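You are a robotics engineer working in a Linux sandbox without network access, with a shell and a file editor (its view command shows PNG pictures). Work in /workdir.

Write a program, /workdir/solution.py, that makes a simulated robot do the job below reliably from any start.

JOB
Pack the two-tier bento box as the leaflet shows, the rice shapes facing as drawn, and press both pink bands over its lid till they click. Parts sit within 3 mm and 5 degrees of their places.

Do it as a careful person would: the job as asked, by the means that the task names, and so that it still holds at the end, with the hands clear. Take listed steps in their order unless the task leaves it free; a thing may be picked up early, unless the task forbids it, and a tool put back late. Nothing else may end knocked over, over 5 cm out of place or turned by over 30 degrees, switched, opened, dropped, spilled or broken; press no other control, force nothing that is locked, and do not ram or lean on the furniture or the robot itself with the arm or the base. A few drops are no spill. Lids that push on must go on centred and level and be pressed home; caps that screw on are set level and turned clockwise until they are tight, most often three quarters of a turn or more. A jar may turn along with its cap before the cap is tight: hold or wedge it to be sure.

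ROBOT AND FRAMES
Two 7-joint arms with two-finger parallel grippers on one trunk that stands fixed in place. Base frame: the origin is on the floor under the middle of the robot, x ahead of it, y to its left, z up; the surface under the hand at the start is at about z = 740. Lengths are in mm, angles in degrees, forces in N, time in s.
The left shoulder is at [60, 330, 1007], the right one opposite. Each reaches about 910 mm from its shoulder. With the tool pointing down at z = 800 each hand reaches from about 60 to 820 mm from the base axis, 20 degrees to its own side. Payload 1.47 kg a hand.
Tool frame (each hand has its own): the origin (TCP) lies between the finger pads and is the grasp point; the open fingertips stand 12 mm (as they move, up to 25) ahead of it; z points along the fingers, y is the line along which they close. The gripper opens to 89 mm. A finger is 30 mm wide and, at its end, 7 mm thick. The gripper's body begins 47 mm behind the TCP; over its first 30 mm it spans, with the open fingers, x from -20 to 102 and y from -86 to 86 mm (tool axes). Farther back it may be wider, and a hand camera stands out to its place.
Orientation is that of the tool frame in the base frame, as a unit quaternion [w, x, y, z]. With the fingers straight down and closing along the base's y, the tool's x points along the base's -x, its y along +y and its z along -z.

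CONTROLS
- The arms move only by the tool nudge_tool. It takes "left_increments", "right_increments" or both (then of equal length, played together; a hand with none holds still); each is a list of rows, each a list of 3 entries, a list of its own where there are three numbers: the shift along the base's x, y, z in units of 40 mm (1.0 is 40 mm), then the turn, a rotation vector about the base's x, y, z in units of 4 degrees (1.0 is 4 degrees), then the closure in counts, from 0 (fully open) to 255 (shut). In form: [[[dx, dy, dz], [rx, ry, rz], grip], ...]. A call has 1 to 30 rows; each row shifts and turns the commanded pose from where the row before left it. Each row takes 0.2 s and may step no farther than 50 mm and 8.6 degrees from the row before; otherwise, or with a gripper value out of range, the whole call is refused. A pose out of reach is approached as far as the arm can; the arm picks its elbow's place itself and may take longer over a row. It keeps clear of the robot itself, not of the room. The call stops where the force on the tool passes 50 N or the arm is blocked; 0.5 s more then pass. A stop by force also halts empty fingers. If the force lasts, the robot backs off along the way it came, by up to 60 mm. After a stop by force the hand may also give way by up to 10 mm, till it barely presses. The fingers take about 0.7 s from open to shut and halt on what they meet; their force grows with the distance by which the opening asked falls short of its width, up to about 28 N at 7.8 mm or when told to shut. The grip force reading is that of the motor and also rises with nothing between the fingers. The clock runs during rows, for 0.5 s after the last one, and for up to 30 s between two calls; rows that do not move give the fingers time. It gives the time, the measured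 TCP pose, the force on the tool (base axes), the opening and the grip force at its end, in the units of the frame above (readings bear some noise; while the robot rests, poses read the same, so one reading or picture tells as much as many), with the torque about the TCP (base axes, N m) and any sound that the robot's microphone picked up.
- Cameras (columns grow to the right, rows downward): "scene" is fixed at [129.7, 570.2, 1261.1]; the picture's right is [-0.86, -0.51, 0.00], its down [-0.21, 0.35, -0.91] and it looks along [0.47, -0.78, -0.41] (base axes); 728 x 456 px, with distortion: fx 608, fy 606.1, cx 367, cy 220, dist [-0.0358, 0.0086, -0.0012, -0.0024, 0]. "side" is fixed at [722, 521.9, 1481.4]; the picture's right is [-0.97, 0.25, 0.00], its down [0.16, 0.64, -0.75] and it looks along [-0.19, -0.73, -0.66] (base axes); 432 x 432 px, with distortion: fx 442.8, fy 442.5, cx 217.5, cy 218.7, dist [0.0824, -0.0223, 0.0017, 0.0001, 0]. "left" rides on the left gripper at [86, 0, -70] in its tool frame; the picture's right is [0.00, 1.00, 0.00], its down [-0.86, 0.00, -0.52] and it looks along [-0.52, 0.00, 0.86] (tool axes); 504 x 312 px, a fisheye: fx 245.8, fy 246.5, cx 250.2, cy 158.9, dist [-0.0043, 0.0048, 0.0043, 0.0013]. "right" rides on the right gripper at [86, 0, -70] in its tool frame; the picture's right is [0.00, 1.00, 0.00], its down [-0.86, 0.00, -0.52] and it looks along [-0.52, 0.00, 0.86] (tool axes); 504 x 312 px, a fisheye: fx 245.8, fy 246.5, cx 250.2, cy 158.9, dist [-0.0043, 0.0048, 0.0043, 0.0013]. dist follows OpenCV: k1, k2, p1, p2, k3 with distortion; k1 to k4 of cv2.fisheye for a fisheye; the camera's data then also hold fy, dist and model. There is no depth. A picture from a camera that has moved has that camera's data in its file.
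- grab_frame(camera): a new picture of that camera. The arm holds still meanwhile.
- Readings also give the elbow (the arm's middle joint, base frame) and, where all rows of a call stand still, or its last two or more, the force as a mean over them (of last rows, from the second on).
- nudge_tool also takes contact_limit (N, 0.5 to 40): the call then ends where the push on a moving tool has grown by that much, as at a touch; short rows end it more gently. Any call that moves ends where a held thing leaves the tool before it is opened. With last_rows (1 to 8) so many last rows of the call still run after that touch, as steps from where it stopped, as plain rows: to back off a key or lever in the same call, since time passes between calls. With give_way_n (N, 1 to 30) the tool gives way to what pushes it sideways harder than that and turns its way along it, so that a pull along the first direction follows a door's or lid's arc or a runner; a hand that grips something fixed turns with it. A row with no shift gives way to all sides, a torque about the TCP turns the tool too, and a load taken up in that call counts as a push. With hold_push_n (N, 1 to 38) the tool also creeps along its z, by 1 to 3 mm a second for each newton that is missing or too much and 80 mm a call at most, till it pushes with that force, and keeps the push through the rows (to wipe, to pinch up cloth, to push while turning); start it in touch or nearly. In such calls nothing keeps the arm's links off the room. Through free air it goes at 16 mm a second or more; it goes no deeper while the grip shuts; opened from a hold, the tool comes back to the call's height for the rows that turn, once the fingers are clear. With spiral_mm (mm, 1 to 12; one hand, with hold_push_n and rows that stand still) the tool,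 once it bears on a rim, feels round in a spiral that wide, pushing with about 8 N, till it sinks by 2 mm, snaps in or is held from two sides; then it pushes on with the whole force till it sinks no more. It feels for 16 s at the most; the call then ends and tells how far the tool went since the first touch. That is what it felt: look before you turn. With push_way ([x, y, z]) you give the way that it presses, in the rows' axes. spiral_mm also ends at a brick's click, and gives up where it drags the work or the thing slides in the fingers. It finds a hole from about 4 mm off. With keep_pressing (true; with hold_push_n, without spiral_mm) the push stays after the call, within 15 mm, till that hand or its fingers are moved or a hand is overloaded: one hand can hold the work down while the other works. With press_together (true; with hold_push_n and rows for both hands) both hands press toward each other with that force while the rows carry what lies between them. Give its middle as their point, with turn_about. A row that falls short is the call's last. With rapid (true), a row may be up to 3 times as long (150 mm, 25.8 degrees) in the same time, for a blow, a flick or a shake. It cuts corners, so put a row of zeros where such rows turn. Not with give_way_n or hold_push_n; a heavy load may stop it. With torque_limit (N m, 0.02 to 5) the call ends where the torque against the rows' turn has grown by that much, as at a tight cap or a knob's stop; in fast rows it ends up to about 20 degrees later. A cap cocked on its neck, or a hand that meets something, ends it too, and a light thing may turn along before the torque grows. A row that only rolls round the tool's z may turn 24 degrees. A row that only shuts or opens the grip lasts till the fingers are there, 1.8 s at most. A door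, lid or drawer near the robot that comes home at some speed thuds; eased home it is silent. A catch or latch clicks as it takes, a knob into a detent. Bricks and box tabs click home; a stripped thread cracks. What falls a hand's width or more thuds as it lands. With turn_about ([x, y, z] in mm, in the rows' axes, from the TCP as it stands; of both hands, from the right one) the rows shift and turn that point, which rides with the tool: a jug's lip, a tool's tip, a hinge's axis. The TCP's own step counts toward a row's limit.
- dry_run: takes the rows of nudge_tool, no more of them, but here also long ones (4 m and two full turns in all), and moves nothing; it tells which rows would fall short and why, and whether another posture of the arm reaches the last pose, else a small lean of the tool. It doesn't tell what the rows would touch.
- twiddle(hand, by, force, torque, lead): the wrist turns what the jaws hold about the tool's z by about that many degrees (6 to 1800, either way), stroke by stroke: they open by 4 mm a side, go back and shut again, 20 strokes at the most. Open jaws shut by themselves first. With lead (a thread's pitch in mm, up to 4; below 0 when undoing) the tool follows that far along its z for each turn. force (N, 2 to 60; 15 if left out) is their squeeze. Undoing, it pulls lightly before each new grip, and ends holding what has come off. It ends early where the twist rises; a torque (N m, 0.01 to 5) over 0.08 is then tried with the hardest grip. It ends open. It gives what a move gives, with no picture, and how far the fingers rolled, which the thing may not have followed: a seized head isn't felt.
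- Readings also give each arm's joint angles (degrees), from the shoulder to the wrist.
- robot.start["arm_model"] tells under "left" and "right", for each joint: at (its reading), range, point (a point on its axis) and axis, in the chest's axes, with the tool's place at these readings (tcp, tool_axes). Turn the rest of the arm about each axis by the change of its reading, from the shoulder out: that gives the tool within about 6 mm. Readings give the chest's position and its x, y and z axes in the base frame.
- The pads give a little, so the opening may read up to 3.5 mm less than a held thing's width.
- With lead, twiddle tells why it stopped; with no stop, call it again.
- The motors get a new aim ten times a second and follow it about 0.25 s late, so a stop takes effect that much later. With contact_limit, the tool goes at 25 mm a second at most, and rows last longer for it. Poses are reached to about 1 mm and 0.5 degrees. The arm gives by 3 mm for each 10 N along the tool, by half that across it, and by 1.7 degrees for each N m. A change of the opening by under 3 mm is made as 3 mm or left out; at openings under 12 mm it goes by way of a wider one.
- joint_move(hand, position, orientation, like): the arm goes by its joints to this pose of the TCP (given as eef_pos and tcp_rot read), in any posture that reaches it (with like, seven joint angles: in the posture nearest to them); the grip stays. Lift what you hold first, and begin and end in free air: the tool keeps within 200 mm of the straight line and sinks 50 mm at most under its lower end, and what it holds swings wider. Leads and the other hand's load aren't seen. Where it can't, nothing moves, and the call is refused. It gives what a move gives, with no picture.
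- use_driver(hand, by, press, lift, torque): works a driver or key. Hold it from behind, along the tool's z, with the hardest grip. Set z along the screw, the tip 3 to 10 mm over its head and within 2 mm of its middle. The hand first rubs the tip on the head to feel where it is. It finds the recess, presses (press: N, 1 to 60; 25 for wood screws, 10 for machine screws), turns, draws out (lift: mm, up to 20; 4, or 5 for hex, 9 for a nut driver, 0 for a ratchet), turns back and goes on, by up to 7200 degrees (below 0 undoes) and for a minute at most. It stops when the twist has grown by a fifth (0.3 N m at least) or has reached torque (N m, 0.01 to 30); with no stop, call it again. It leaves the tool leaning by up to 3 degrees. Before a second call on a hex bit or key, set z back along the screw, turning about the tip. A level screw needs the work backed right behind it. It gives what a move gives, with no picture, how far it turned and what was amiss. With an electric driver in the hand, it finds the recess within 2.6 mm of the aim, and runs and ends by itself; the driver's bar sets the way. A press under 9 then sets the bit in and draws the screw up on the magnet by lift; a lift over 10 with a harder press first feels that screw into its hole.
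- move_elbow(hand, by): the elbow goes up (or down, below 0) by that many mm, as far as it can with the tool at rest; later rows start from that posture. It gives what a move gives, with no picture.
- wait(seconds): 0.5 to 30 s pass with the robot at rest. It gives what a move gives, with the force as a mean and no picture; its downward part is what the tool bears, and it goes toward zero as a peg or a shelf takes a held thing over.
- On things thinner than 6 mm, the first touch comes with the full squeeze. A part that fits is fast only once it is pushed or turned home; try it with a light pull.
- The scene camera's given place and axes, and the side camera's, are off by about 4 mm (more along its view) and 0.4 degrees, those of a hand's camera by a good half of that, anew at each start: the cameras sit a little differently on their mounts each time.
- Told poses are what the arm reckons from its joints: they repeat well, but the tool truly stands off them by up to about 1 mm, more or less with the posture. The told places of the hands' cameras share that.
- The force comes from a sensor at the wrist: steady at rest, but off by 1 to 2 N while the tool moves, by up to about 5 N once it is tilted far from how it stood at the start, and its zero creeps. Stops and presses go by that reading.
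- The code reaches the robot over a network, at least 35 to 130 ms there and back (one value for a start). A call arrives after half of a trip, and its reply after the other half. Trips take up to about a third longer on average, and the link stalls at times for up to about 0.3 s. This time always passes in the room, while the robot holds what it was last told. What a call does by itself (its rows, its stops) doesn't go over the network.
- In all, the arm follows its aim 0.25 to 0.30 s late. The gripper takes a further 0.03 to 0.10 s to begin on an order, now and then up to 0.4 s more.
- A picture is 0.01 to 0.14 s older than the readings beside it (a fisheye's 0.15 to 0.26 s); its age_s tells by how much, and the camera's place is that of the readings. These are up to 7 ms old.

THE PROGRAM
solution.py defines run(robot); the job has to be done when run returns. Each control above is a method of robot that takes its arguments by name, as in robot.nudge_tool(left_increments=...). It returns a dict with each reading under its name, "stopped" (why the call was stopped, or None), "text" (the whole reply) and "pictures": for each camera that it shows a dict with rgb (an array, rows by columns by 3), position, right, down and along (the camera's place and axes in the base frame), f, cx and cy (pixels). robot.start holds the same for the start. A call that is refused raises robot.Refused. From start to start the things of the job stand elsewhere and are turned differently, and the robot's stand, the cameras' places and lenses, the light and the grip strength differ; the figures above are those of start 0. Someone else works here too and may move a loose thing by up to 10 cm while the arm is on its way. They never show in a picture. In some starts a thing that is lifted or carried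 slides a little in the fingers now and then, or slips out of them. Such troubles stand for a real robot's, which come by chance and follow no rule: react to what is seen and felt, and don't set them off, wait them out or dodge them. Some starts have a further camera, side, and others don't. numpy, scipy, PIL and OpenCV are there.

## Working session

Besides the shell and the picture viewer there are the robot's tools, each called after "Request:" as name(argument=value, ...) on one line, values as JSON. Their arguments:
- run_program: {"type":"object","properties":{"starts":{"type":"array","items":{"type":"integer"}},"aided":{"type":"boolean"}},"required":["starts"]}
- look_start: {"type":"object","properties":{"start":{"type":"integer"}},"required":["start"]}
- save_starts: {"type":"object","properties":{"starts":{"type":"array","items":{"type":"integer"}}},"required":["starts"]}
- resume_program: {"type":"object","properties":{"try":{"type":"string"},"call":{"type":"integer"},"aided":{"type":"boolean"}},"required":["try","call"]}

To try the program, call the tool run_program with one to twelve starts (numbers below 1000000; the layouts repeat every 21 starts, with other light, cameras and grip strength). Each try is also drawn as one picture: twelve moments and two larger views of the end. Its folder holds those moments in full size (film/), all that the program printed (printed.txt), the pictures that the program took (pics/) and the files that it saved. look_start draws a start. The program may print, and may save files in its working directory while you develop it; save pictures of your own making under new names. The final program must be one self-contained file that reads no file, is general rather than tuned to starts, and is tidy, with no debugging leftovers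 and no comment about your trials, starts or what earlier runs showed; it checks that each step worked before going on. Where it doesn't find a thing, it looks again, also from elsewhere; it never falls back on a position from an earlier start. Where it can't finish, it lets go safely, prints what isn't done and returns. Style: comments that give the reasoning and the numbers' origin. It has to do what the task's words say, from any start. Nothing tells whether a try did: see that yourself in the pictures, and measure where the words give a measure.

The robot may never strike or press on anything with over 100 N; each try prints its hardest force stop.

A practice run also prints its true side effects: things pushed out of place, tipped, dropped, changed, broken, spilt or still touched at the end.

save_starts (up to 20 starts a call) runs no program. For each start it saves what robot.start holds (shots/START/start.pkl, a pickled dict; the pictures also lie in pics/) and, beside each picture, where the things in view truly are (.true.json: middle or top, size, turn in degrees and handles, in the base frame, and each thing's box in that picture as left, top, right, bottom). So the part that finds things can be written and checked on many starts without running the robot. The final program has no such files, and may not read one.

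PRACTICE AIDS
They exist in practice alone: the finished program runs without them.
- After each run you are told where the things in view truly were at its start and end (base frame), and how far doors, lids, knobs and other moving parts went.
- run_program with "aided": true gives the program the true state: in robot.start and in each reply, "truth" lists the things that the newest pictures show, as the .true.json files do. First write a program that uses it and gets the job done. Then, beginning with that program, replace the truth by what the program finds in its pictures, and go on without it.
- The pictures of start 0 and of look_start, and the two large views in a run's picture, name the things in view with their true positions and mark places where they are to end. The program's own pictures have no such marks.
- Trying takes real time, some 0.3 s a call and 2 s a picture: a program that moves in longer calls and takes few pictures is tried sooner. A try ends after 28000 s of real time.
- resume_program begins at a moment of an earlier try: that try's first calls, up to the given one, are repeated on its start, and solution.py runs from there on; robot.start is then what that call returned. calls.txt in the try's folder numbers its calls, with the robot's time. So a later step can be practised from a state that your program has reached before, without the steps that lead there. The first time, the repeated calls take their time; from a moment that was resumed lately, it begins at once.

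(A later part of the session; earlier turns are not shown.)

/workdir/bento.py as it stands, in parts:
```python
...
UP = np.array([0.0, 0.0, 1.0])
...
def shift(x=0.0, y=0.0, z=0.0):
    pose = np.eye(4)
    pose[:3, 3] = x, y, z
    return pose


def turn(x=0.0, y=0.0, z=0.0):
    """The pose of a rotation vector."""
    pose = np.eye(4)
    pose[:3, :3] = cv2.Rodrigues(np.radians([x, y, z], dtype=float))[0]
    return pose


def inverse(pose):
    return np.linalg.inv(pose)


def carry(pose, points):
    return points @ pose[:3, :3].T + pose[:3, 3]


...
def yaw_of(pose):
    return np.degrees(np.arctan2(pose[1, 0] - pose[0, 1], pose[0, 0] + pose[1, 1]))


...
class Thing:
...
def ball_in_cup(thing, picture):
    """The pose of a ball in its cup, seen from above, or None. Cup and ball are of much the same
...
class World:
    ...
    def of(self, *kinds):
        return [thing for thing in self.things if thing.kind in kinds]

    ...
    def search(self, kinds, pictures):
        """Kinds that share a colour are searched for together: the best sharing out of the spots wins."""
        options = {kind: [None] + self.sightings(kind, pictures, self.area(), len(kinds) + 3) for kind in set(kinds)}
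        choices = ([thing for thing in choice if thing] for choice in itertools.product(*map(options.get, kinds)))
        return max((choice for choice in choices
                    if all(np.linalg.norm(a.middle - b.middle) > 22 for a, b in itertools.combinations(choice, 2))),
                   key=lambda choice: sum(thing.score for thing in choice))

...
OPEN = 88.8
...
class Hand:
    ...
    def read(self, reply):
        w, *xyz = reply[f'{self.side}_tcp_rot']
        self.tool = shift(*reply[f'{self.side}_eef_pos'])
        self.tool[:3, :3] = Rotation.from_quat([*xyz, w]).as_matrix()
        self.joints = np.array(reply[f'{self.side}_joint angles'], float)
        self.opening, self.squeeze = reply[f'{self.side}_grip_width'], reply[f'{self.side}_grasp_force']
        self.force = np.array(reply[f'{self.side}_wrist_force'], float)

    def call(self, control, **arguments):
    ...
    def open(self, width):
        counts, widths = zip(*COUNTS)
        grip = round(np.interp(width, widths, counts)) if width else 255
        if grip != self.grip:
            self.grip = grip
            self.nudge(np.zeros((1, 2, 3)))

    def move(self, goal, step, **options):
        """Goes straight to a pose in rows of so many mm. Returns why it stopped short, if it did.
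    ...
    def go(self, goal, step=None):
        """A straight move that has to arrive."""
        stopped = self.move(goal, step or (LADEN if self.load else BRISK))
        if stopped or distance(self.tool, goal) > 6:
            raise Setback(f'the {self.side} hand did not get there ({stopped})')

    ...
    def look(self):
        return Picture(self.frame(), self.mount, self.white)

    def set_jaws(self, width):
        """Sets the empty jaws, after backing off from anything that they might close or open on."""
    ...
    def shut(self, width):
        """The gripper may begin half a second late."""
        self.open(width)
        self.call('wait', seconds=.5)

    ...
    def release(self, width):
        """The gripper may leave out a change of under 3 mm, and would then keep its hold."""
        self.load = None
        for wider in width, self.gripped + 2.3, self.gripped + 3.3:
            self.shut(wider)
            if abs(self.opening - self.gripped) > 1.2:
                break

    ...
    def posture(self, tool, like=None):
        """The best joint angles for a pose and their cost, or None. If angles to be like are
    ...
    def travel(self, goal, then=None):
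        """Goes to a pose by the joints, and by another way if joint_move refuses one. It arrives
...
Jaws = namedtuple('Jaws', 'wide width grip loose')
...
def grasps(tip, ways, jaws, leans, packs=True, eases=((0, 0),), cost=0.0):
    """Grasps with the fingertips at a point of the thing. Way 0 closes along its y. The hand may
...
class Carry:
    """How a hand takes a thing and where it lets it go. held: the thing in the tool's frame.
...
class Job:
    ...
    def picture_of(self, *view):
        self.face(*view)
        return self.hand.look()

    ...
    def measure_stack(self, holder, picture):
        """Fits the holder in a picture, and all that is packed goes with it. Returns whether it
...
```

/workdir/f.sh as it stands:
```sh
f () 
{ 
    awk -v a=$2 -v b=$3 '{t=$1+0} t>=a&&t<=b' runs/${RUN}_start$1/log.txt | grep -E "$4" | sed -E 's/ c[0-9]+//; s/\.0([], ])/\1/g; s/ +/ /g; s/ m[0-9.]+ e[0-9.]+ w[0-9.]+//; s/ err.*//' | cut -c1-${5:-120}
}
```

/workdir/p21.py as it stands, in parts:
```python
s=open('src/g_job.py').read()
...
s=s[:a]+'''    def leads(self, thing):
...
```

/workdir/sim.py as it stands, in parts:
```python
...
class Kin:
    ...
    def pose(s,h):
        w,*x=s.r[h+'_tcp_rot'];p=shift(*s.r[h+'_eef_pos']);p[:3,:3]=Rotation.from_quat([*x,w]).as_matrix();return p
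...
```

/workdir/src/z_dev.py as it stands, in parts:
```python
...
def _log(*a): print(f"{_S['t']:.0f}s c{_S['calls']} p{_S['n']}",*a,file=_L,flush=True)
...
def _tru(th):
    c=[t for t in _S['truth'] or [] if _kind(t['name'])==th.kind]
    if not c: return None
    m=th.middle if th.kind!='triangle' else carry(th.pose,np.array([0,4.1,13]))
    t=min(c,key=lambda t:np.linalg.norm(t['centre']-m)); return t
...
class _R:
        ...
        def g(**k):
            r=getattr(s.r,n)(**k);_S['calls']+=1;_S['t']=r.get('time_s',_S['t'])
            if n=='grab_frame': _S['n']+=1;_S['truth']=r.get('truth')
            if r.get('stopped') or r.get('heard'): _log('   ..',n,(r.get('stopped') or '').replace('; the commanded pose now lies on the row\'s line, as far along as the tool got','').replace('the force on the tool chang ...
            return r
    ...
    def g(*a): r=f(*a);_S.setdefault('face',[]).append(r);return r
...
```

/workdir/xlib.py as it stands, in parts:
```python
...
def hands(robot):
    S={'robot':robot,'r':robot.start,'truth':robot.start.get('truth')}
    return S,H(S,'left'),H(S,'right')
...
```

```bash
cd /workdir && RUN=056; . ./f.sh; f 68 0 3000 "RESULT (meatball|tomato)|DRAG|point|FEEL|SETBACK|RESULT cup" 110 | head -90; grep -h MOVED runs/0[45]*/log.txt | cut -c1-150 | tail -20
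```

```text
678s p68 RESULT cup [0.7 0. ] -0.1,0.7,0 y-0 t0 true [0.3 0.4] y251 t0 z789.0
744s p73 RESULT cup [0.7 0. ] -0.5,-0.5,-0 y-0 t0 true [-0.3 0.4] y187 t0 z789.0
783s p77 SETBACK the right hand did not get there (stopped in row 3 (right ha
787s p77 SETBACK the meatball has slipped out
802s p80 RESULT meatball [6.3 0. ] -5.2,3.5,-0 y-0 t0 mo0.30 true [-4.9 3.4] y98 t0 z793.0
802s p80 RESULT cup [3.6 0. ] -3.1,1.9,0 y-0 t0 true [-1.7 1.4] y253 t0 z789.0
802s p80 DRAG meatball
806s p80 point meatball 0 344.1,1.2,837.8 y-122.1 t0.0
833s p83 RESULT meatball [4.2 0. ] 3.4,-2.4,0 y0 t0 mo0.28 true [ 4. -2.8] y98 t0 z793.0
833s p83 RESULT cup [1.9 0. ] 1.5,-1.2,0 y-0 t0 true [ 1.3 -0.8] y253 t0 z789.0
833s p83 DRAG meatball
838s p83 point meatball 18.8 338.2,-8,834.9 y144.2 t0.0
866s p86 RESULT meatball [2.2 0. ] 2,-0.9,0 y-0 t0 mo0.28 true [ 3. -0.8] y99 t0 z793.0
866s p86 RESULT cup [1.3 0. ] 1.2,-0.5,0 y0 t0 true [ 1.3 -0.8] y253 t0 z789.0
866s p86 DRAG meatball
872s p86 point meatball 18.1 340,-6.2,834.9 y156.6 t0.0
884s p87 RESULT meatball [0.4 0. ] 0.4,-0.2,0 y-0 t0 mo0.29 true [1. 0.2] y99 t0 z793.0
884s p87 RESULT cup [0.8 0. ] 0.6,-0.5,0 y0 t0 true [ 1.3 -0.8] y253 t0 z789.0
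965s p93 SETBACK the right arm stopped on its way (stopped in row 12 (right h
969s p93 SETBACK the tomato has slipped out
998s p100 DRAG tomato
1032s p100 point tomato 0 294.4,4.4,840.5 y147.7 t0.0
1086s p105 RESULT tomato [1.2 0. ] -0,1.2,0 y-0 t0 mo0.40 true [-0.6 0.3] y-81 t139 z785.0
1095s p107 RESULT cup [3.4 0. ] 1.1,3.2,-0 y-0 t0 true [0.8 3.2] y197 t0 z789.0
1095s p107 DRAG tomato
1100s p107 point tomato 18.1 300.1,-4.5,834.4 y-103.4 t0.0
1113s p108 RESULT tomato [1.3 0. ] 0.2,1.3,0 y-0 t0 mo0.37 true [0.1 1. ] y-80 t140 z785.0
1132s p110 RESULT cup [4.2 0. ] 1.6,3.9,0 y-0 t0 true [0.5 4.1] y197 t0 z789.0
1132s p110 DRAG tomato
1139s p110 point tomato 18.1 296.6,-4.7,834.4 y-107.1 t0.0
1169s p113 RESULT tomato [3.1 0. ] 0.9,2.9,0 y-0 t0 mo0.38 true [1.7 3.3] y-81 t140 z785.0
1169s p113 RESULT cup [5.8 0. ] 2.3,5.4,0 y0 t0 true [2.1 6.3] y196 t0 z789.0
1169s p113 DRAG tomato
1174s p113 point tomato 18.4 294.1,-4.8,834.4 y-108.1 t0.0
1206s p116 RESULT tomato [2.9 0. ] 0.8,2.8,-0 y-0 t0 mo0.28 true [1.2 3.6] y-83 t140 z785.0
1206s p116 RESULT cup [5.8 0. ] 2.2,5.4,0 y-0 t0 true [2.7 6.5] y196 t0 z789.0
1206s p116 DRAG tomato
1210s p116 point tomato 18.8 289.9,-3.8,834.4 y-106.5 t0.0
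1242s p119 RESULT tomato [3. 0.] 1.3,2.7,0 y0 t0 mo0.30 true [0.6 2.9] y-84 t140 z785.0
1242s p119 RESULT cup [5.7 0. ] 2.6,5.1,0 y0 t0 true [2.2 5.8] y195 t0 z789.0
1368s p130 SETBACK the right hand did not get there (stopped in row 3 (right ha
1489s p141 SETBACK the right hand did not get there (stopped in row 1 (right ha
1597s p150 DRAG pot
1600s p150 point pot 0 334.5,-112.6,838.9 y-174.1 t0.0
1621s p152 point tier 0 256.6,9,854.4 y5.8 t0.0
1628s p152 point tier 0 362.8,-124.9,854.4 y-84.2 t0.0
1633s p152 FEEL tier True | true [310, -58, 804] y-84 t0
1648s p155 RESULT meatball [5. 0.] 2.9,4.1,0 y-0 t0 mo0.30 true [2. 3.3] y104 t0 z793.0
1648s p155 RESULT cup [4.8 0. ] 2.9,3.9,0 y-0 t0 true [2.3 3.3] y259 t0 z789.0
1648s p155 DRAG meatball
1650s p155 point meatball 0 330.9,-1.2,837.9 y-120.3 t0.0
1679s p158 RESULT meatball [5.5 0. ] -3,-4.7,-0 y-0 t0 mo0.27 true [-3.9 -5.2] y104 t0 z793.0
1679s p158 RESULT cup [2.5 0. ] -1.1,-2.2,-0 y-0 t0 true [-1.3 -2.4] y259 t0 z789.0
1679s p158 DRAG meatball
1683s p158 point meatball 18.4 321.7,4.2,835 y-115.2 t0.0
1710s p161 RESULT meatball [3.7 0. ] -2.2,-3,0 y0 t0 mo0.28 true [-2.7 -2.6] y104 t0 z793.0
1710s p161 RESULT cup [2.8 0. ] -1.1,-2.6,0 y-0 t0 true [-1.3 -1.7] y259 t0 z789.0
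1710s p161 DRAG meatball
1715s p161 point meatball 18.8 325.1,2.9,835 y-114.7 t0.0
1742s p164 RESULT meatball [2.1 0. ] -1.2,-1.7,0 y0 t0 mo0.28 true [-0.8 -1.5] y105 t0 z793.0
1742s p164 RESULT cup [2.7 0. ] -1.1,-2.5,-0 y0 t0 true [-1.5 -1.4] y259 t0 z789.0
1742s p164 DRAG meatball
1747s p164 point meatball 18.4 328.6,1.9,835 y-113.5 t0.0
1768s p166 RESULT meatball [1.6 0. ] -0.4,-1.5,0 y0 t0 mo0.29 true [-1.1 -1.5] y106 t0 z793.0
1775s p167 RESULT cup [2.7 0. ] -1,-2.6,0 y0 t0 true [-1.8 -2.3] y260 t0 z789.0
1779s p168 RESULT tomato [1.3 0. ] 1.3,0.2,0 y0 t0 mo0.29 true [ 1. -0.6] y-83 t140 z785.0
1795s p170 RESULT cup [3.5 0. ] 2.4,2.5,-0 y-0 t0 true [1.5 2.5] y197 t0 z789.0
1795s p170 DRAG tomato
1798s p170 point tomato 18.4 289.8,-3.7,834.4 y-139.1 t0.0
1812s p171 RESULT tomato [0.7 0. ] -0,-0.7,0 y-0 t0 mo0.32 true [-0.3 -1. ] y-82 t140 z785.0
1829s p173 RESULT cup [1.9 0. ] 1.2,1.5,0 y0 t0 true [0.2 2. ] y198 t0 z789.0
1030s c739 p113   stack MOVED 340.5,-36.4,779.0 y-90.4 t0.0 m0.21 e0.35 w0.34 | true [340.0, -34.0, 808.0] y90.0 t2 err [ 0.5 -2.4 -3.5] dy-0.4
1253s c896 p137   stack MOVED 340.1,-36.3,779.0 y-91.1 t0.0 m0.21 e0.36 w0.31 | true [339.0, -35.0, 808.0] y89.0 t2 err [ 1.1 -1.3 -3.5] dy-0.1
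1381s c981 p150   stack MOVED 339.8,-36.2,779.0 y-91.2 t0.0 m0.15 e0.34 w0.32 | true [339.0, -35.0, 808.0] y89.0 t2 err [ 0.8 -1.2 -3.5] dy-0.2
1415s c1011 p157   stack MOVED 340.8,-36.6,779.0 y-90.6 t0.0 m0.14 e0.29 w0.27 | true [340.0, -35.0, 808.0] y89.0 t2 err [ 0.8 -1.6 -3.5] dy0.4
1430s c1026 p162   stack MOVED 339.7,-36.0,779.0 y-90.8 t0.0 m0.24 e0.41 w0.28 | true [340.0, -35.0, 808.0] y89.0 t2 err [-0.3 -1.  -3.5] dy0.2
1460s c1049 p169   stack MOVED 340.7,-36.6,779.0 y-90.6 t0.0 m0.00 e0.12 w0.11 | true [340.0, -35.0, 808.0] y89.0 t2 err [ 0.7 -1.6 -3.5] dy0.4
1490s c1077 p175   stack MOVED 338.6,-35.9,779.0 y-90.4 t0.0 m0.26 e0.38 w0.36 | true [339.0, -35.0, 808.0] y90.0 t2 err [-0.4 -0.9 -3.5] dy-0.4
1510s c1095 p180   stack MOVED 339.4,-36.8,779.0 y-90.5 t0.0 m0.04 e0.14 w0.09 | true [339.0, -35.0, 808.0] y90.0 t2 err [ 0.4 -1.8 -3.5] dy-0.5
1526s c1110 p184   stack MOVED 339.5,-36.9,779.0 y-90.5 t0.0 m0.04 e0.14 w0.10 | true [339.0, -35.0, 808.0] y90.0 t2 err [ 0.5 -1.9 -3.5] dy-0.5
1576s c1147 p191   stack MOVED 339.6,-36.9,779.0 y-90.4 t0.0 m0.04 e0.14 w0.09 | true [339.0, -35.0, 808.0] y90.0 t2 err [ 0.6 -1.9 -3.5] dy-0.4
1614s c1176 p197   stack MOVED 340.4,-35.7,779.0 y-90.3 t0.0 m0.16 e0.29 w0.29 | true [339.0, -35.0, 808.0] y90.0 t2 err [ 1.4 -0.7 -3.5] dy-0.3
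1638s c1194 p202   stack MOVED 339.6,-36.8,779.0 y-90.5 t0.0 m0.04 e0.14 w0.09 | true [339.0, -35.0, 808.0] y90.0 t2 err [ 0.6 -1.8 -3.5] dy-0.5
1664s c1217 p207   stack MOVED 338.3,-35.7,779.0 y-90.2 t0.0 m0.24 e0.37 w0.36 | true [339.0, -35.0, 808.0] y90.0 t2 err [-0.7 -0.7 -3.5] dy-0.2
1682s c1233 p212   stack MOVED 340.1,-35.7,779.0 y-90.1 t0.0 m0.16 e0.29 w0.28 | true [339.0, -35.0, 808.0] y90.0 t2 err [ 1.1 -0.7 -3.5] dy-0.1
1706s c1251 p217   stack MOVED 338.8,-36.7,779.0 y-90.2 t0.0 m0.04 e0.13 w0.09 | true [339.0, -35.0, 808.0] y90.0 t2 err [-0.2 -1.7 -3.5] dy-0.2
1746s c1283 p226   stack MOVED 338.5,-35.2,779.0 y-90.2 t0.0 m0.21 e0.34 w0.27 | true [339.0, -35.0, 808.0] y90.0 t2 err [-0.5 -0.2 -3.5] dy-0.2
1791s c1319 p234   stack MOVED 338.2,-35.7,779.0 y-90.2 t0.0 m0.24 e0.39 w0.36 | true [339.0, -35.0, 808.0] y90.0 t2 err [-0.8 -0.7 -3.5] dy-0.2
2171s c267 p47   stack MOVED 340.3,-36.2,779.0 y-91.0 t0.0 m0.24 e0.37 w0.37 | true [341.0, -37.0, 804.0] y89.0 t0 err [-0.7  0.8  0.5] dy-0.0
729s c515 p77   stack MOVED 320.7,-45.5,779.0 y-90.2 t0.0 m0.19 e0.36 w0.33 | true [320.0, -43.0, 808.0] y-90.0 t2 err [ 0.7 -2.5 -3.5] dy-0.2
739s c524 p80   stack MOVED 320.5,-45.3,779.0 y-90.2 t0.0 m0.16 e0.36 w0.33 | true [320.0, -43.0, 808.0] y-90.0 t2 err [ 0.5 -2.3 -3.5] dy-0.2
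```

```bash
cd /workdir && RUN=056; . ./f.sh; f 68 0 3000 "stack" 110 | awk '{k=$(NF-4) $(NF-3) $(NF-1)} k!=p{print} {p=k}' | cut -c1-90| tail -42; f 68 955 1100 "." 170 | grep -v stack;  f 68 1355 1375 "." 190;  f 68 1480 1495 "." 190
```

```text
137s p16 stack 320.4,-59.8,740 y-89.8 t0 | true [320, -59, 763] y-90 t0
519s p53 stack 321.6,-61.4,779 y-89.2 t0 | true [320, -60, 805] y-89 t0
612s p63 stack 320.9,-62.4,779 y-89.3 t0 | true [320, -61, 805] y-89 t0
1073s p104 stack 320.7,-61.5,779 y-89.2 t0 | true [321, -61, 804] y-89 t0
1113s p108 stack 318.5,-59.9,779 y-88.5 t0 | true [319, -61, 804] y-88 t0
1152s p111 stack 315.4,-58.7,779 y-87.3 t0 | true [315, -59, 804] y-87 t0
1190s p114 stack 312.9,-58.3,779 y-85.8 t0 | true [312, -58, 804] y-86 t0
1226s p117 stack 310.2,-57.8,779 y-84.5 t0 | true [310, -58, 804] y-85 t0
1584s p148 stack 310.6,-58.7,779 y-84.4 t0 | true [310, -58, 804] y-84 t0
1636s p153 stack 310.5,-56.6,779 y-84 t0 | true [311, -58, 804] y-84 t0
1697s p159 stack 311.8,-57.5,779 y-84.4 t0 | true [312, -58, 804] y-84 t0
1728s p162 stack 312.9,-57.7,779 y-85.1 t0 | true [313, -58, 804] y-85 t0
1760s p165 stack 314.5,-57.5,779 y-85.9 t0 | true [315, -58, 804] y-86 t0
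1812s p171 stack 314.5,-57.9,779.1 y-85.4 t0 | true [314, -58, 804] y-86 t0
1896s p181 stack 314,-57,824.1 y-85.5 t0 | true [314, -57, 843] y-86 t0
1948s p186 stack 312,-58.7,824.1 y-85.9 t0 | true [312, -58, 843] y-85 t0
2006s p191 stack 311.5,-58.1,824.1 y-85.1 t0 | true [312, -57, 843] y-85 t0
965s p93 .. nudge_tool stopped in row 12 (right hand): the held thing left the tool; the commanded pose is now the measured one [([333.5, -4.8, 889.8], [0.1, -0.4, -0.5])
965s p93 SETBACK the right arm stopped on its way (stopped in row 12 (right h
967s p93 load 21.3 0 | true [380, -259, 752] y-93 t0
969s p93 SETBACK the tomato has slipped out
971s p93 == tomato (-56.7, -21.5, 11.5)
998s p100 locate tomato 294,4.2,793.8 y0 t2.2 m0.44 | true [294, 5, 805] y111 t143
998s p100 ASIDE tomato
998s p100 ROOM tomato
998s p100 DRAG tomato
1032s p100 point tomato 0 294.4,4.4,840.5 y147.7 t0.0
1035s p100 .. nudge_tool stopped in row 5 (right hand): touch [([294.7, 4.9, 842.3], [0.6, -0.3, 0.4])]
1055s p102 locate tomato 309.3,-8,793.8 y0 t2.2 m0.31 | true [310, -7, 805] y100 t140
1055s p102 take right 310.8,-7.3,835.2 y-90 t2.2 [28.8 23.8 21. 24.2]
1062s p103 hover 309.4,-8,793.8 y0 t2.2 | true [310, -7, 805] y100 t140
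1064s p103 grip 22.4 2.2 [ 0.4 -0.4 -0.6]
1073s p104 load 22.4 2.8 | true [333, -5, 860] y-168 t139
1079s p104 release 298.6,-4.9,794 y90.7 t0.1 [ 0.9 -0.2 -0.7] 3.6
1081s p104 weak 24.2 24.9 0.1
1086s p105 RESULT tomato [1.2 0. ] -0,1.2,0 y-0 t0 mo0.40 true [-0.6 0.3] y-81 t139 z785.0
1095s p107 RESULT cup [3.4 0. ] 1.1,3.2,-0 y-0 t0 true [0.8 3.2] y197 t0 z789.0
1095s p107 DRAG tomato
1100s p107 point tomato 18.1 300.1,-4.5,834.4 y-103.4 t0.0
1365s p130 hover 630.5,-441.2,749.1 y-0.2 t32.2 | true [631, -449, 759] y-172 t30
1367s p130 grip 33.2 6.7 [ 1.1 -0.3 -0.5]
1368s p130 .. nudge_tool stopped in row 3 (right hand): the held thing left the tool; the commanded pose is now the measured one [([633.3, -444.6, 787.8], [1.2, -0.4, -0.9])]
1368s p130 SETBACK the right hand did not get there (stopped in row 3 (right ha
1371s p130 load 34 1.3 
1371s p130 == roll (0, -21.5, 10)
1486s p141 hover 733.6,-368,748.9 y0 t0 
1488s p141 grip 31.5 1.4 [ 0.7 -0.5 -0.9]
1489s p141 .. nudge_tool stopped in row 1 (right hand): the held thing left the tool; the commanded pose is now the measured one [([733.6, -367.7, 788.6], [0.7, -0.6, -0.8])]
1489s p141 SETBACK the right hand did not get there (stopped in row 1 (right ha
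1491s p141 load 31.5 1.6 
1491s p141 == fish cake (57, -21, 10)
```

```bash
cd /workdir && grep -c "" /dev/null; ls -d runs/0[3-5]*_start* | wc -l; for r in 041 042 043 044 046 053 056; do echo -n "$r ($(ls -d runs/${r}_start* | wc -l)): "; grep -ho "the [a-z ]* has slipped out" runs/${r}_start*/log.txt | sed 's/the //; s/ has.*//' | sort | uniq -c | tr -s ' \n' ' '; echo; done; grep -n "def hand_boxes" -A32 src/b_shapes.py; grep -n "def tip_ahead" -A6 src/b_shapes.py
```

```text
0
112
041 (8):  2 band 1 box 2 divider 1 fish cake 1 heart 1 lid 3 meatball 2 pot 
042 (1): 
043 (4):  1 divider 
044 (8):  1 band 1 roll 1 tier 3 tomato 
046 (8):  1 box 1 tomato 
053 (8):  1 band 4 divider 1 lid 1 tier 1 triangle 
056 (10):  2 band 1 heart 3 meatball 1 pot 2 roll 1 tier 1 tomato 
159:def hand_boxes(opening):
160-    """Low and high corners of boxes round the gripper, in the tool frame, as the other hand's
161-    camera shows it. The first eight are the fingers and their links."""
162-    pad, tip = opening / 2, tip_ahead(opening)
163-    finger = [((-15.5, pad, tip - 40), (15.5, pad + 7, tip)),
164-              ((-8, pad, tip - 42), (8, pad + 13.2, tip - 7.5)),
165-              ((-15, pad, tip - 64), (15, pad + 17, tip - 40)),
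166-              ((-8, pad, -90), (8, 55 + .36 * opening, tip - 50))]
167-    mirrored = [((x0, -y1, z0), (x1, -y0, z1)) for (x0, y0, z0), (x1, y1, z1) in finger]
168-    body = [((-25, -53, -100), (31, 53, -47)), ((-38, -55, -180), (38, 55, -100)),
169-            ((-40, -40, -303), (40, 40, -180)), ((-57, -17, -123), (-30, 17, -80))]
170-    camera = [((73, -15, -101), (112, 15, -63)), ((30, -6, -128), (85, 6, -85))]
171-    return np.array(finger + mirrored + body + camera)
172-
173-
174-def box_corners(boxes):
175-    pick = np.array(list(itertools.product((0, 1), repeat=3)))
176-    return boxes[:, pick, np.arange(3)]
177-
153:def tip_ahead(opening):
154-    """How far the fingertips stand ahead of the TCP: the fingers swing on 55 mm links."""
155-    return np.sqrt(55 ** 2 - (opening / 2 - 8.93) ** 2) - 29.94
156-
157-
158-@lru_cache(maxsize=None)
159-def hand_boxes(opening):grep: runs/042_start*/log.txt: No such file or directory
```

```bash
cd /workdir && cat > t2.py <<'E'
import glob,re
for f in sorted(glob.glob('runs/0[45]*_start*/log.txt')):
    L=open(f).read().splitlines()
    ev=[i for i,l in enumerate(L) if 'left the tool' in l]
    for i,l in enumerate(L):
        if re.search('(tomato|meatball) has slipped',l):
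            t=next(x for x in L[i::-1] if ' take ' in x);g=next(x for x in L[i::-1] if ' grip ' in x);s=next(x for x in L[i::-1] if 'nudge_tool' in x or 'joint_move' in x)
            nxt=next((x for x in L[i:] if 'locate' in x or 'RESULT' in x),'')
            print(f[5:16],l.split()[0],l.split()[5],'ev',[L[k].split()[0] for k in ev],re.sub(' +',' ',t[t.index('['):]),g.split()[0],g.split()[4:6],s.split()[0],s[s.index('[(')+2:].split(']')[0],'->',re.sub(' +',' ',nxt[nxt.find('true'):])[:42])
E
python t2.py
```

```text
040_start46 695s tomato ev ['270s', '694s'] [38. 23.8 21. 24.2] 678s ['22.4', '3.0'] 694s [318.2, 21.2, 834.2 -> true [0.5 1. ] y-73.0 t0 z793.0
041_start30 689s meatball ev ['773s', '1052s', '1452s'] [38. 24.4 21.6 24.8] 672s ['23.2', '2.2'] 538s [319.9, -7.9, 846.2 -> true [-0.2 -1.3] y-99.0 t0 z793.0
041_start52 692s meatball ev ['183s', '689s', '1100s'] [38. 24.4 21.6 24.8] 684s ['22.8', '3.3'] 689s [411.6, -93.8, 895.7 -> true [478.0, -16.0, 752.0] y-56.0 t0 err [
041_start9/ 698s meatball ev ['101s', '694s'] [38. 24.4 21.6 24.8] 688s ['23.1', '2.6'] 694s [363.4, 8.4, 899.4 -> 
044_start57 904s tomato ev ['357s', '429s', '791s', '901s', '941s', '984s'] [38. 25.8 23.3 34. ] 886s ['25.6', '5.0'] 901s [607.8, -370.0, 834.3 -> true [591.0, -350.0, 762.0] y-160.0 t107 e
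044_start57 945s tomato ev ['357s', '429s', '791s', '901s', '941s', '984s'] [38. 23.8 21. 24.2] 938s ['22.3', '2.7'] 941s [591.5, -349.7, 844.9 -> true [570.0, -355.0, 762.0] y-155.0 t107 e
044_start57 986s tomato ev ['357s', '429s', '791s', '901s', '941s', '984s'] [38. 23.8 21. 24.2] 975s ['23.2', '4.2'] 984s [534.2, -230.1, 902.5 -> true [510.0, -293.0, 752.0] y-60.0 t145 er
046_start48 891s tomato ev ['888s', '1145s'] [38. 23.8 21. 24.2] 874s ['22.9', '4.2'] 888s [318.6, 20.2, 890.0 -> true [ 5.7 -1.5] y194.0 t107 z788.0
056_start67 759s meatball ev ['755s'] [38. 24.4 21.6 24.8] 741s ['22.8', '3.1'] 755s [325.0, 21.6, 889.2 -> true [322.0, 21.0, 806.0] y116.0 t77 err [
056_start68 787s meatball ev ['783s', '965s', '1368s', '1489s'] [38. 24.4 21.6 24.8] 766s ['23.2', '2.3'] 783s [340.3, -8.7, 878.5 -> true [-4.9 3.4] y98.0 t0 z793.0
056_start68 969s tomato ev ['783s', '965s', '1368s', '1489s'] [38. 23.8 21. 24.2] 953s ['22.4', '3.0'] 965s [333.5, -4.8, 889.8 -> true [294.0, 5.0, 805.0] y111.0 t143 err [
056_start78 1057s meatball ev ['361s', '434s', '890s'] [38. 24.4 21.6 24.8] 1040s ['22.8', '1.5'] 890s [842.6, -486.8, 776.3 -> true [357. 61.1] y94.0 t76 z731.0
```

```bash
cd /workdir && cat > t3.py <<'E'
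import glob,re
for f in sorted(glob.glob('runs/05*_start*/log.txt'))+sorted(glob.glob('runs/046*_start*/log.txt')):
    L=open(f).read().splitlines()
    for i,l in enumerate(L):
        if ' take ' in l and re.search(r'24\.[28]\]',l):
            out=[]
            for x in L[i+1:]:
                w=x.split()
                if 'hover' in x: out.append(w[4][:4]+' '+x[x.find(']'):].split()[2] if 'true' in x else w[4][:4]); out.append('e'+re.sub(' +',' ',x[x.find('err')+3:]))
                if w[3]=='grip': t0=int(w[0][:-1]);out.append(f'G {w[4]}@{w[5]} fz{x.split()[-1]}')
                if w[3]=='load': out.append(f'L+{int(w[0][:-1])-t0} {w[4]}@{w[5]}')
                if w[3]=='release': out.append(f'R+{int(w[0][:-1])-t0} @{w[-1]}');break
                if 'SETBACK' in x: out.append('SB '+w[0]+' '.join(w[4:9]));break
            print(f[5:8],f[14:16],*out)
E
python t3.py
```

```text
053 23 380. t76 e [ 0.3 -1.2 -0.3] G 23.6@3.7 fz] L+17 23.6@3.8 R+23 @4.4
053 23 406. t0 e [1. 0.6 0.3] SB 1123sthe jaws missed the tomato
053 23 446. t0 e [-0.4 0.2 0.3] G 22.3@3.0 fz0.3] L+17 22.3@2.9 R+23 @2.9
053 44 380. t76 e [ 0.6 -0.7 -0.4] G 24.4@6.3 fz-0.3] L+19 24.4@6.3 R+25 @6.2
053 44 405. t0 e [ 0.4 -0.1 0.3] G 22.0@2.6 fz-0.7] L+17 22.0@2.7 R+22 @2.7
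053 55 401. t104 e [ 0.5 -0.2 -0.6] G 24.3@4.7 fz] L+16 24.3@5.0 R+22 @5.1
053 55 400. t0 e [0.5 1.1 0.2] G 22.4@1.8 fz] L+15 22.4@1.7 R+20 @1.8
053 60 671. t0 e [-0.3 0.4 0.5] G 22.4@1.3 fz] L+21 22.4@1.3 R+26 @1.5
053 60 379. t0 e [0.2 0.7 0.3] G 22.0@2.9 fz0.2] L+12 22.0@3.1 R+18 @3.4
053 62 462. t0 e [ 0.8 -0.1 0.3] G 22.8@2.2 fz] L+13 22.8@2.2 R+18 @2.3
053 62 759. t0 e [-0.4 -0.5 0.3] G 21.6@1.5 fz-0.3] L+20 21.6@0.5 R+25 @0.1
053 63 399. t0 e [-0.2 -0. 0.5] G 22.3@1.3 fz0.5] L+19 22.3@0.9 R+25 @0.9
053 63 425. t0 e [0.4 0.3 0.3] G 22.3@3.1 fz0.5] L+18 22.3@3.3 R+24 @3.1
053 64 757. t175 e [-0.3 0.2 0.6] G 23.2@2.3 fz0.1] L+20 23.2@2.7 R+25 @1.8
053 64 658. t0 e [ 0.4 -0.2 0.2] G 22.1@2.3 fz-0.3] L+18 22.1@2.5 R+23 @2.2
053 65 381. t76 e [ 1. -0.8 -0.4] G 23.9@4.7 fz0.2] L+16 23.9@4.6 R+21 @4.7
053 65 406. t0 e [ 1.1 -0.3 0.2] G 22.1@2.2 fz0.2] L+18 22.1@2.2 R+23 @2.7
056 55 401. t104 e [ 1.3 -0.1 -0.5] G 23.2@2.8 fz0.6] L+17 23.2@3.4 R+22 @3.4
056 55 399. t0 e [0.9 0.7 0.3] G 22.4@1.9 fz-0.2] L+16 22.4@1.8 R+22 @2.5
056 66 389. t0 e [ 0.7 -0. 0.5] G 22.8@2.2 fz0.3] L+17 22.8@1.8 R+22 @1.6
056 66 399. t0 e [-0. 0.2 0.4] G 22.4@2.6 fz0.3] L+12 22.0@2.7 R+17 @2.9
056 67 421. t0 e [-0.3 0.1 0.5] G 22.8@3.1 fz0.8] SB 755sthe right arm stopped on
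056 68 368. t0 e [ 0.3 -0.5 0.4] G 23.2@2.3 fz-0.2] L+15 23.2@2.2 SB 783sthe right hand did not
056 68 380. t0 e [0.1 0.6 0.3] G 22.4@3.0 fz-0.1] SB 965sthe right arm stopped on
056 68 309. t140 e [-0.2 -0.8 1.2] G 22.4@2.2 fz-0.6] L+9 22.4@2.8 R+15 @3.6
056 69 399. t0 e [0.9 1. 0.5] G 22.6@0.5 fz] L+22 22.6@0.8 R+27 @0.0
056 69 400. t106 e [0.8 0.9 0.2] G 23.0@4.4 fz0.5] L+14 23.0@4.6 R+19 @4.8
056 74 554. t0 e [ 1.1 -0.6 0.5] G 23.2@6.5 fz-0.8] L+15 23.2@6.2 R+20 @0.0
056 74 379. t172 e [ 0.6 -0.1 0.4] G 22.1@1.5 fz0.1] L+13 22.1@1.6 R+19 @1.6
056 76 400. t104 e [ 0. 0.6 -0.5] G 22.8@2.0 fz0.5] SB 840sthe right hand did not
056 76 399. t0 e [ 1. -0.2 0.3] G 21.6@1.9 fz] L+20 21.6@1.6 R+25 @1.7
056 77 379. t0 e [-0.5 -0.3 0.6] SB 803sthe jaws missed the meatball
056 77 378. t0 e [-1.4 -0.1 0.6] G 23.2@2.7 fz0.6] L+14 23.2@2.2 R+20 @3.0
056 77 380. t63 e [0.2 0.2 0.2] G 23.2@5.0 fz0.7] L+14 23.2@5.3 R+19 @5.0
056 78 379. t76 e [-0.2 0.9 -0.4] G 22.4@0.3 fz0.6] L+15 22.4@0.2 R+20 @0.0
056 78 380. t76 e [ 0.3 0.8 -0.4] G 22.8@1.5 fz3.3] L+15 22.0@0.1 SB 1057sthe meatball has slipped out
056 86 381. t76 e [ 0.6 -0.6 -0.4] G 23.1@4.0 fz0.1] L+16 23.1@3.5 R+21 @4.2
056 86 405. t0 e [0.9 0.5 0.3] SB 876sthe jaws missed the tomato
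056 86 454. t0 e [-0.3 -0.6 0.3] G 22.4@2.2 fz0.7] L+19 22.4@2.3 R+24 @1.9
046 23 380. t76 e [ 0.6 -1. -0.3] G 23.6@3.5 fz0.2] L+17 23.6@3.6 R+22 @3.0
046 23 406. t0 e [1.1 0.1 0.2] G 22.3@3.0 fz-0.1] L+16 22.3@3.2 R+21 @4.2
046 48 400. t0 e [0.2 0.5 0.5] G 23.3@2.2 fz-0.3] L+18 23.3@2.2 R+23 @2.1
046 48 399. t106 e [-0.2 -0.5 0.2] G 22.9@4.2 fz-0.2] SB 888sthe right arm stopped on
046 60 671. t0 e [-0.1 0.5 0.4] G 23.2@3.4 fz0.4] L+21 23.2@3.9 R+26 @3.7
046 60 378. t0 e [-0.3 1. 0.1] G 22.4@3.2 fz] L+12 22.4@3.7 R+18 @3.8
046 61 359. t0 e [-0.9 0.3 0.5] G 23.2@3.6 fz0.3] L+15 23.2@3.7 R+21 @3.3
046 61 382. t0 e [0.6 1. 0.2] G 22.4@2.4 fz0.6] L+25 22.4@2.1 R+30 @2.4
046 63 399. t0 e [-0.4 -0.4 0.5] G 22.7@2.5 fz0.5] L+16 22.7@2.9 R+22 @2.0
046 63 447. t0 e [0.7 0.3 0.3] G 22.0@2.6 fz0.4] L+25 22.0@2.9 R+29 @2.5
```

```bash
cd /workdir && grep -E "^(759|76[0-9])s" runs/056_start67/log.txt | cut -c1-140 | head -5; grep -E "== (lid|roll)" runs/056_start{66,68,86}/log.txt | cut -c1-80; cat > b4.py <<'E'
def body(j):
    j.plan=Carry(j.hand,j.world.of('meatball')[0],Jaws(OPEN,0,0,0))
    tier,=j.world.of('tier');H=j.hand;H.aim=H.tool
    jobs=JOBS
    for kind,y,y2,g,lev in jobs:
        b,=j.world.of(kind)
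        b.pose=tier.pose@shift(-56.7,y,11.5)
        if b not in j.stack: j.stack.append(b)
        H=j.hand;H.set_jaws(OPEN)
        p=j.picture_of(carry(b.pose,25*UP),138,0,[],[(j.hands[1],0)]);j.measure_stack(tier,p);H=j.hand
        q=ball_in_cup(b,p)
        T=_tru(tier);rel=lambda t:(turn(z=-yaw_of(tier.pose))[:3,:3]@(np.array(t['centre'])-T['centre']))[:2]-(-56.7,y)
        B=_tru(b);C=_tru(Thing('cup',b.pose))
        _log('BALL',kind,None if q is None else (inverse(b.pose)@q)[:2,3],'true',rel(B),B['tilt'],'cup',rel(C))
        if q is None or g is None: continue
        yy=(inverse(tier.pose)@q)[1,3]
        best=None
        for way in (0,180):
            tool=tier.pose@grasps((-56.65,yy,lev),(90+way,),Jaws(25.5,22,g,25),(0,))[0].pose
            c=H.posture(tool)
            if c and (best is None or c[1]<best[0]): best=c[1],tool
        tool=best[1];H.set_jaws(25.3);aside=tier.pose[:2,0]*4
        H.travel(shift(*aside,50)@tool,then=tool)
        was=tier.pose;j.measure_stack(tier,H.look());tool=tier.pose@inverse(was)@tool
        H.go(shift(*aside,42)@tool)
        H.move(tool,4,contact_limit=4);o=[f"high {H.tool[2,3]-tool[2,3]:.1f} {H.opening} {H.force}"]
        H.shut(g);o.append(f"G{g} {H.opening}@{H.squeeze} {H.force}")
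        H.move(shift(z=10)@tool,5);H.move(shift(*aside/2,30)@tool,10);o.append(f"up {H.opening}@{H.squeeze}")
        H.call('wait',seconds=3);o.append(f"{H.opening}@{H.squeeze}")
        goal=shift(*tier.pose[:2,1]*(y2-yy),1)@tool
        H.move(shift(*aside/2,29)@goal,10)
        H.move(goal,4,contact_limit=4);o.append(f"down {H.tool[2,3]-goal[2,3]:.1f} {H.opening}@{H.squeeze} {H.force}")
        H.gripped=H.opening;H.release(g+3.5);o.append(f"rel {H.opening}")
        H.move(shift(z=15)@goal,5);H.move(shift(*aside,55)@goal,15)
        _log('TRY',*o)
E
cat > b5.py <<'E'
JOBS=[('meatball',-21.5,21.5,21,30.6),('meatball',21.5,-21.5,20,30.6),('meatball',-21.5,21.5,20,30.6),('meatball',21.5,-21.5,19,30.6),('meatball',-21.5,21.5,21,30),('meatball',21.5,21.5,20,30),('meatball',21.5,21.5,None,30)]
E
cat b4.py >> b5.py
```

```text
759s c529 p74  SETBACK the meatball has slipped out m0.44 e0.43 w0.28
761s c531 p74 == meatball (-56.7, 21.5, 11.5)
runs/056_start66/log.txt:878s c630 p84 == roll (0, 21.5, 10)
runs/056_start66/log.txt:935s c669 p89 == roll (0, -21.5, 10)
runs/056_start66/log.txt:1206s c862 p114 == roll (0, 21.5, 10)
runs/056_start66/log.txt:1213s c867 p115 == roll (0, -21.5, 10)
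runs/056_start66/log.txt:1224s c877 p118 == lid (0, 0, 45)
runs/056_start68/log.txt:1242s c836 p119 == roll (0, 21.5, 10)
runs/056_start68/log.txt:1335s c903 p127 == roll (0, -21.5, 10)
runs/056_start68/log.txt:1371s c923 p130 == roll (0, -21.5, 10)
runs/056_start68/log.txt:1829s c1234 p173 == roll (0, 21.5, 10)
runs/056_start68/log.txt:1834s c1238 p174 == roll (0, -21.5, 10)
runs/056_start68/log.txt:1843s c1247 p176 == lid (0, 0, 45)
runs/056_start86/log.txt:952s c682 p96 == roll (0, 21.5, 10)
runs/056_start86/log.txt:1006s c718 p101 == roll (0, -21.5, 10)
runs/056_start86/log.txt:1028s c736 p104 == roll (0, -21.5, 10)
runs/056_start86/log.txt:1479s c1059 p151 == roll (0, 21.5, 10)
runs/056_start86/log.txt:1482s c1063 p152 == roll (0, -21.5, 10)
runs/056_start86/log.txt:1496s c1075 p155 == lid (0, 0, 45)
runs/056_start86/log.txt:1574s c1132 p165 == lid (0, 0, 45)
runs/056_start86/log.txt:1604s c1156 p170 == lid (0, 0, 45)
runs/056_start86/log.txt:1633s c1180 p175 == lid (0, 0, 45)
runs/056_start86/log.txt:1663s c1204 p180 == lid (0, 0, 45)
runs/056_start86/log.txt:1692s c1228 p185 == lid (0, 0, 45)
runs/056_start86/log.txt:1721s c1252 p190 == lid (0, 0, 45)
runs/056_start86/log.txt:1751s c1276 p195 == lid (0, 0, 45)
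runs/056_start86/log.txt:1781s c1300 p200 == lid (0, 0, 45)
runs/056_start86/log.txt:1811s c1324 p205 == lid (0, 0, 45)
```

```bash
cd /workdir && python mkres.py 056_67 74 10 b5.py
```

```text
(no output)
```

Request:
resume_program(try="056_start67", call=531, aided=true)

```text
start 67: the program ran to its end; ended at 882 s after 93 calls; force stops 0; side effects: none; picture: runs/057_start67/film.png
truly, at the start (base frame, mm): bento box middle [670.0, -125.0, 763.0], turned -90.0 degrees; upper bento tier middle [733.0, 113.0, 766.0], turned -91.0 degrees; bento lid middle [792.0, -111.0, 760.0], turned -91.0 degrees; green divider middle [565.0, 169.0, 764.0], turned -67.0 degrees; green divider middle [581.0, 132.0, 764.0], turned -67.0 degrees; green divider middle [597.0, 96.0, 764.0], turned -67.0 degrees; green divider middle [613.0, 59.0, 764.0], turned -67.0 degrees; heart onigiri middle [800.0, -251.0, 760.0], turned 27.0 degrees; heart onigiri middle [551.0, -350.0, 762.0], turned -94.0 degrees; triangle onigiri middle [812.0, -343.0, 762.0], turned 8.0 degrees; orange food cup middle [556.0, -218.0, 750.0], turned 173.0 degrees; omelette roll middle [433.0, -355.0, 753.0], turned -23.0 degrees; orange food cup middle [711.0, -289.0, 759.0], turned -90.0 degrees; omelette roll middle [697.0, -411.0, 762.0], turned -19.0 degrees; cherry tomato middle [624.0, -358.0, 761.0], turned -173.0 degrees; meatball middle [422.0, -205.0, 752.0], turned 44.0 degrees
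truly, at the end (base frame, mm): bento box middle [341.0, -33.0, 762.0], turned -90.0 degrees; upper bento tier middle [341.0, -33.0, 804.0], turned -90.0 degrees; bento lid middle [792.0, -111.0, 760.0], turned -91.0 degrees; green divider middle [341.0, -62.0, 805.0], turned -90.0 degrees; green divider middle [341.0, -4.0, 805.0], turned -90.0 degrees; green divider middle [340.0, -5.0, 760.0], turned -90.0 degrees; green divider middle [341.0, -61.0, 760.0], turned -90.0 degrees; heart onigiri middle [340.0, -91.0, 757.0], turned -90.0 degrees; heart onigiri middle [340.0, 24.0, 757.0], turned -90.0 degrees; triangle onigiri middle [345.0, -33.0, 757.0], turned -91.0 degrees; orange food cup middle [366.0, 24.0, 799.0], turned -82.0 degrees; omelette roll middle [433.0, -355.0, 753.0], turned -23.0 degrees; orange food cup middle [321.0, 22.0, 799.0], turned 112.0 degrees; omelette roll middle [697.0, -411.0, 762.0], turned -19.0 degrees; cherry tomato middle [624.0, -358.0, 761.0], turned -173.0 degrees; meatball middle [323.0, 23.0, 806.0], turned 116.0 degrees
end 882s calls 93 pics 10 real 84
```

```bash
cd /workdir; grep -vE "stack|weak" $(ls -d runs/* | tail -1)/log.txt | sed -E 's/ c[0-9]+ p[0-9]+//; s/ +/ /g' | cut -c1-220
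```

```text
768s BALL meatball [-0.5 4.2] true [-0.3 3.4] 77 cup [0.7 1.4]
778s .. nudge_tool stopped in row 11 (right hand): touch [([323.1, 21.4, 839.4], [-0.9, -0.9, 1.8])]
795s TRY high 4.8 25.5 [-0.9 -0.9 1.8] G21 20.7@0.0 [-0.6 -0.2 0.7] up 20.7@0.1 20.7@0.0 down 0.1 20.7@0.1 [-0.5 -0.4 0.8] rel 24.9
802s BALL meatball None true [ -0.2 -39.9] 77 cup [-0.5 3.1]
806s BALL meatball [0. 4.] true [-0.2 3.1] 77 cup [0.8 1.1]
818s .. nudge_tool stopped in row 11 (right hand): touch [([322.9, 21.6, 839.2], [-0.6, -0.2, 1.1])]
835s TRY high 4.6 25.5 [-0.6 -0.2 1.1] G20 20.4@0.0 [-0.8 0.1 0.8] up 20.4@0.1 20.4@0.1 down 0.2 20.4@0.1 [-0.5 0. 0.9] rel 23.7
842s BALL meatball None true [ -0.2 -39.9] 77 cup [-0.5 3.1]
845s BALL meatball [-1. 3.8] true [-0.1 3. ] 77 cup [0.9 1. ]
857s .. nudge_tool stopped in row 11 (right hand): touch [([322.6, 21.2, 839.0], [-0.8, 0.1, 1.8])]
869s .. nudge_tool stopped in row 8 (right hand): touch [([361.1, 20.7, 839.2], [-0.7, 0.2, 1.5])]
873s TRY high 5.0 26.1 [-0.8 0.1 1.8] G21 20.7@0.1 [-0.6 -0.2 1.4] up 20.7@0.0 20.7@0.1 down 4.2 20.7@0.1 [-0.7 0.2 1.5] rel 24.9
880s BALL meatball None true [ 0.9 -40. ] 77 cup [-0.5 3. ]
882s BALL meatball None true [ 0.8 -39.9] 77 cup [-0.5 3.1]
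```

```bash
cd /workdir && grep -E "stack" $(ls -d runs/* | tail -1)/log.txt | sed -E 's/ c[0-9]+ p[0-9]+//; s/ +/ /g' | cut -c1-120; RUN=056; . ./f.sh; for s in 66 69 55; do grep -B3 -A1 -E "release" runs/056_start$s/log.txt | grep -B3 -E "release [0-9.]+,[-0-9.]+,794" | grep -E "stack|release|nudge" | sed -E 's/ c[0-9]+ p[0-9]+//; s/ +/ /g' | cut -c1-140; done; sed -n 535,548p runs/057_start67/calls.txt | cut -c1-250
```

```text
768s stack 340.4,-35.9,779.0 y-90.1 t0.0 m0.39 e0.50 w0.42 | true [340.0, -36.0, 804.0] y-90.0 t0 err [0.4 0.1 0.5] dy-0
774s stack 340.4,-35.6,779.0 y-90.4 t0.0 m0.36 e0.48 w0.45 | true [340.0, -36.0, 804.0] y-90.0 t0 err [0.4 0.4 0.5] dy-0
802s stack 340.1,-34.0,779.0 y-90.4 t0.0 m0.63 e0.77 w0.71 | true [340.0, -35.0, 804.0] y-90.0 t0 err [0.1 1. 0.5] dy-0.
806s stack 340.3,-33.8,779.0 y-90.4 t0.0 m0.63 e0.75 w0.64 | true [340.0, -35.0, 804.0] y-90.0 t0 err [0.3 1.2 0.5] dy-0
814s stack 339.9,-35.5,779.0 y-90.5 t0.0 m0.40 e0.56 w0.39 | true [340.0, -35.0, 804.0] y-90.0 t0 err [-0.1 -0.5 0.5] dy
842s stack 340.2,-34.9,779.0 y-90.4 t0.0 m0.69 e0.78 w0.70 | true [340.0, -35.0, 804.0] y-90.0 t0 err [0.2 0.1 0.5] dy-0
845s stack 340.2,-35.0,779.0 y-90.5 t0.0 m0.72 e0.78 w0.71 | true [340.0, -35.0, 804.0] y-90.0 t0 err [ 0.2 -0. 0.5] dy-
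853s stack 339.6,-35.2,779.0 y-90.3 t0.0 m0.30 e0.44 w0.39 | true [340.0, -35.0, 804.0] y-90.0 t0 err [-0.4 -0.2 0.5] dy
880s stack 341.1,-32.1,779.0 y-90.5 t0.0 m0.65 e0.77 w0.70 | true [341.0, -33.0, 804.0] y-90.0 t0 err [0.1 0.9 0.5] dy-0
882s stack 341.1,-32.1,779.0 y-90.4 t0.0 m0.65 e0.78 w0.71 | true [341.0, -33.0, 804.0] y-90.0 t0 err [0.1 0.9 0.5] dy-0
866s stack 340.5,-35.5,779.0 y-89.0 t0.0 m0.26 e0.39 w0.36 | true [341.0, -36.0, 804.0] y91.0 t0 err [-0.5 0.5 0.5] dy0.0
871s release 318.1,21.1,794.0 y1.1 t0.1 [ 0.3 -0.2 0.1] 2.9
1205s stack 341.0,-37.4,779.0 y-90.0 t0.0 m0.27 e0.41 w0.39 | true [341.0, -38.0, 804.0] y-90.0 t0 err [-0. 0.6 0.5] dy-0.0
1210s release 362.0,19.8,794.0 y59.8 t0.0 [ 0.4 -1.4 0.2] 0.0
1292s stack 341.5,-36.1,779.0 y-89.8 t0.0 m0.23 e0.37 w0.34 | true [342.0, -37.0, 804.0] y-90.0 t0 err [-0.5 0.9 0.5] dy0.2
1297s release 319.3,20.5,794.2 y150.2 t0.2 [ 0.8 -1. 0.3] 4.8
783s stack 340.4,-37.4,779.0 y-90.0 t0.0 m0.22 e0.35 w0.34 | true [340.0, -37.0, 804.0] y-90.0 t0 err [ 0.4 -0.4 0.5] dy-0.0
788s release 362.7,19.8,794.4 y180.0 t0.3 [-0.1 -0.2 0.4] 3.4
886s stack 339.9,-36.3,779.0 y-89.7 t0.0 m0.26 e0.41 w0.39 | true [340.0, -37.0, 804.0] y-90.0 t0 err [-0.1 0.7 0.5] dy0.3
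892s release 318.7,20.2,794.2 y-104.7 t0.1 [-0.5 0.2 0.1] 2.5
535 766.6 s joint_move
536 767.7 s wait
537 767.8 s grab_frame
538 769.4 s nudge_tool
539 771.1 s joint_move
540 772.8 s joint_move
541 773.9 s wait
542 774.0 s grab_frame
543 774.9 s nudge_tool
544 778.0 s nudge_tool
545 778.8 s nudge_tool
546 779.9 s wait
547 781.0 s nudge_tool
548 782.2 s nudge_tool
```

```bash
cd /workdir && python - <<'E'
s=open('b4.py').read()
s=s.replace("H.set_jaws(25.3)","H.set_jaws(21)").replace("""        H.move(tool,4,contact_limit=4);o=[""","""        H.move(shift(z=3.3)@tool,4,contact_limit=4);o=[f"in {H.tool[2,3]-tool[2,3]:.1f}"];H.shut(25)
        H.move(tool,2,contact_limit=4);o+=[""")
open('b4.py','w').write(s)
open('b5.py','w').write(open('b5.py').readline()+s) if 0 else None
l=open('b5.py').readline();open('b5.py','w').write(l+s)
E
python mkres.py 056_67 74 10 b5.py
```

```text
(no output)
```

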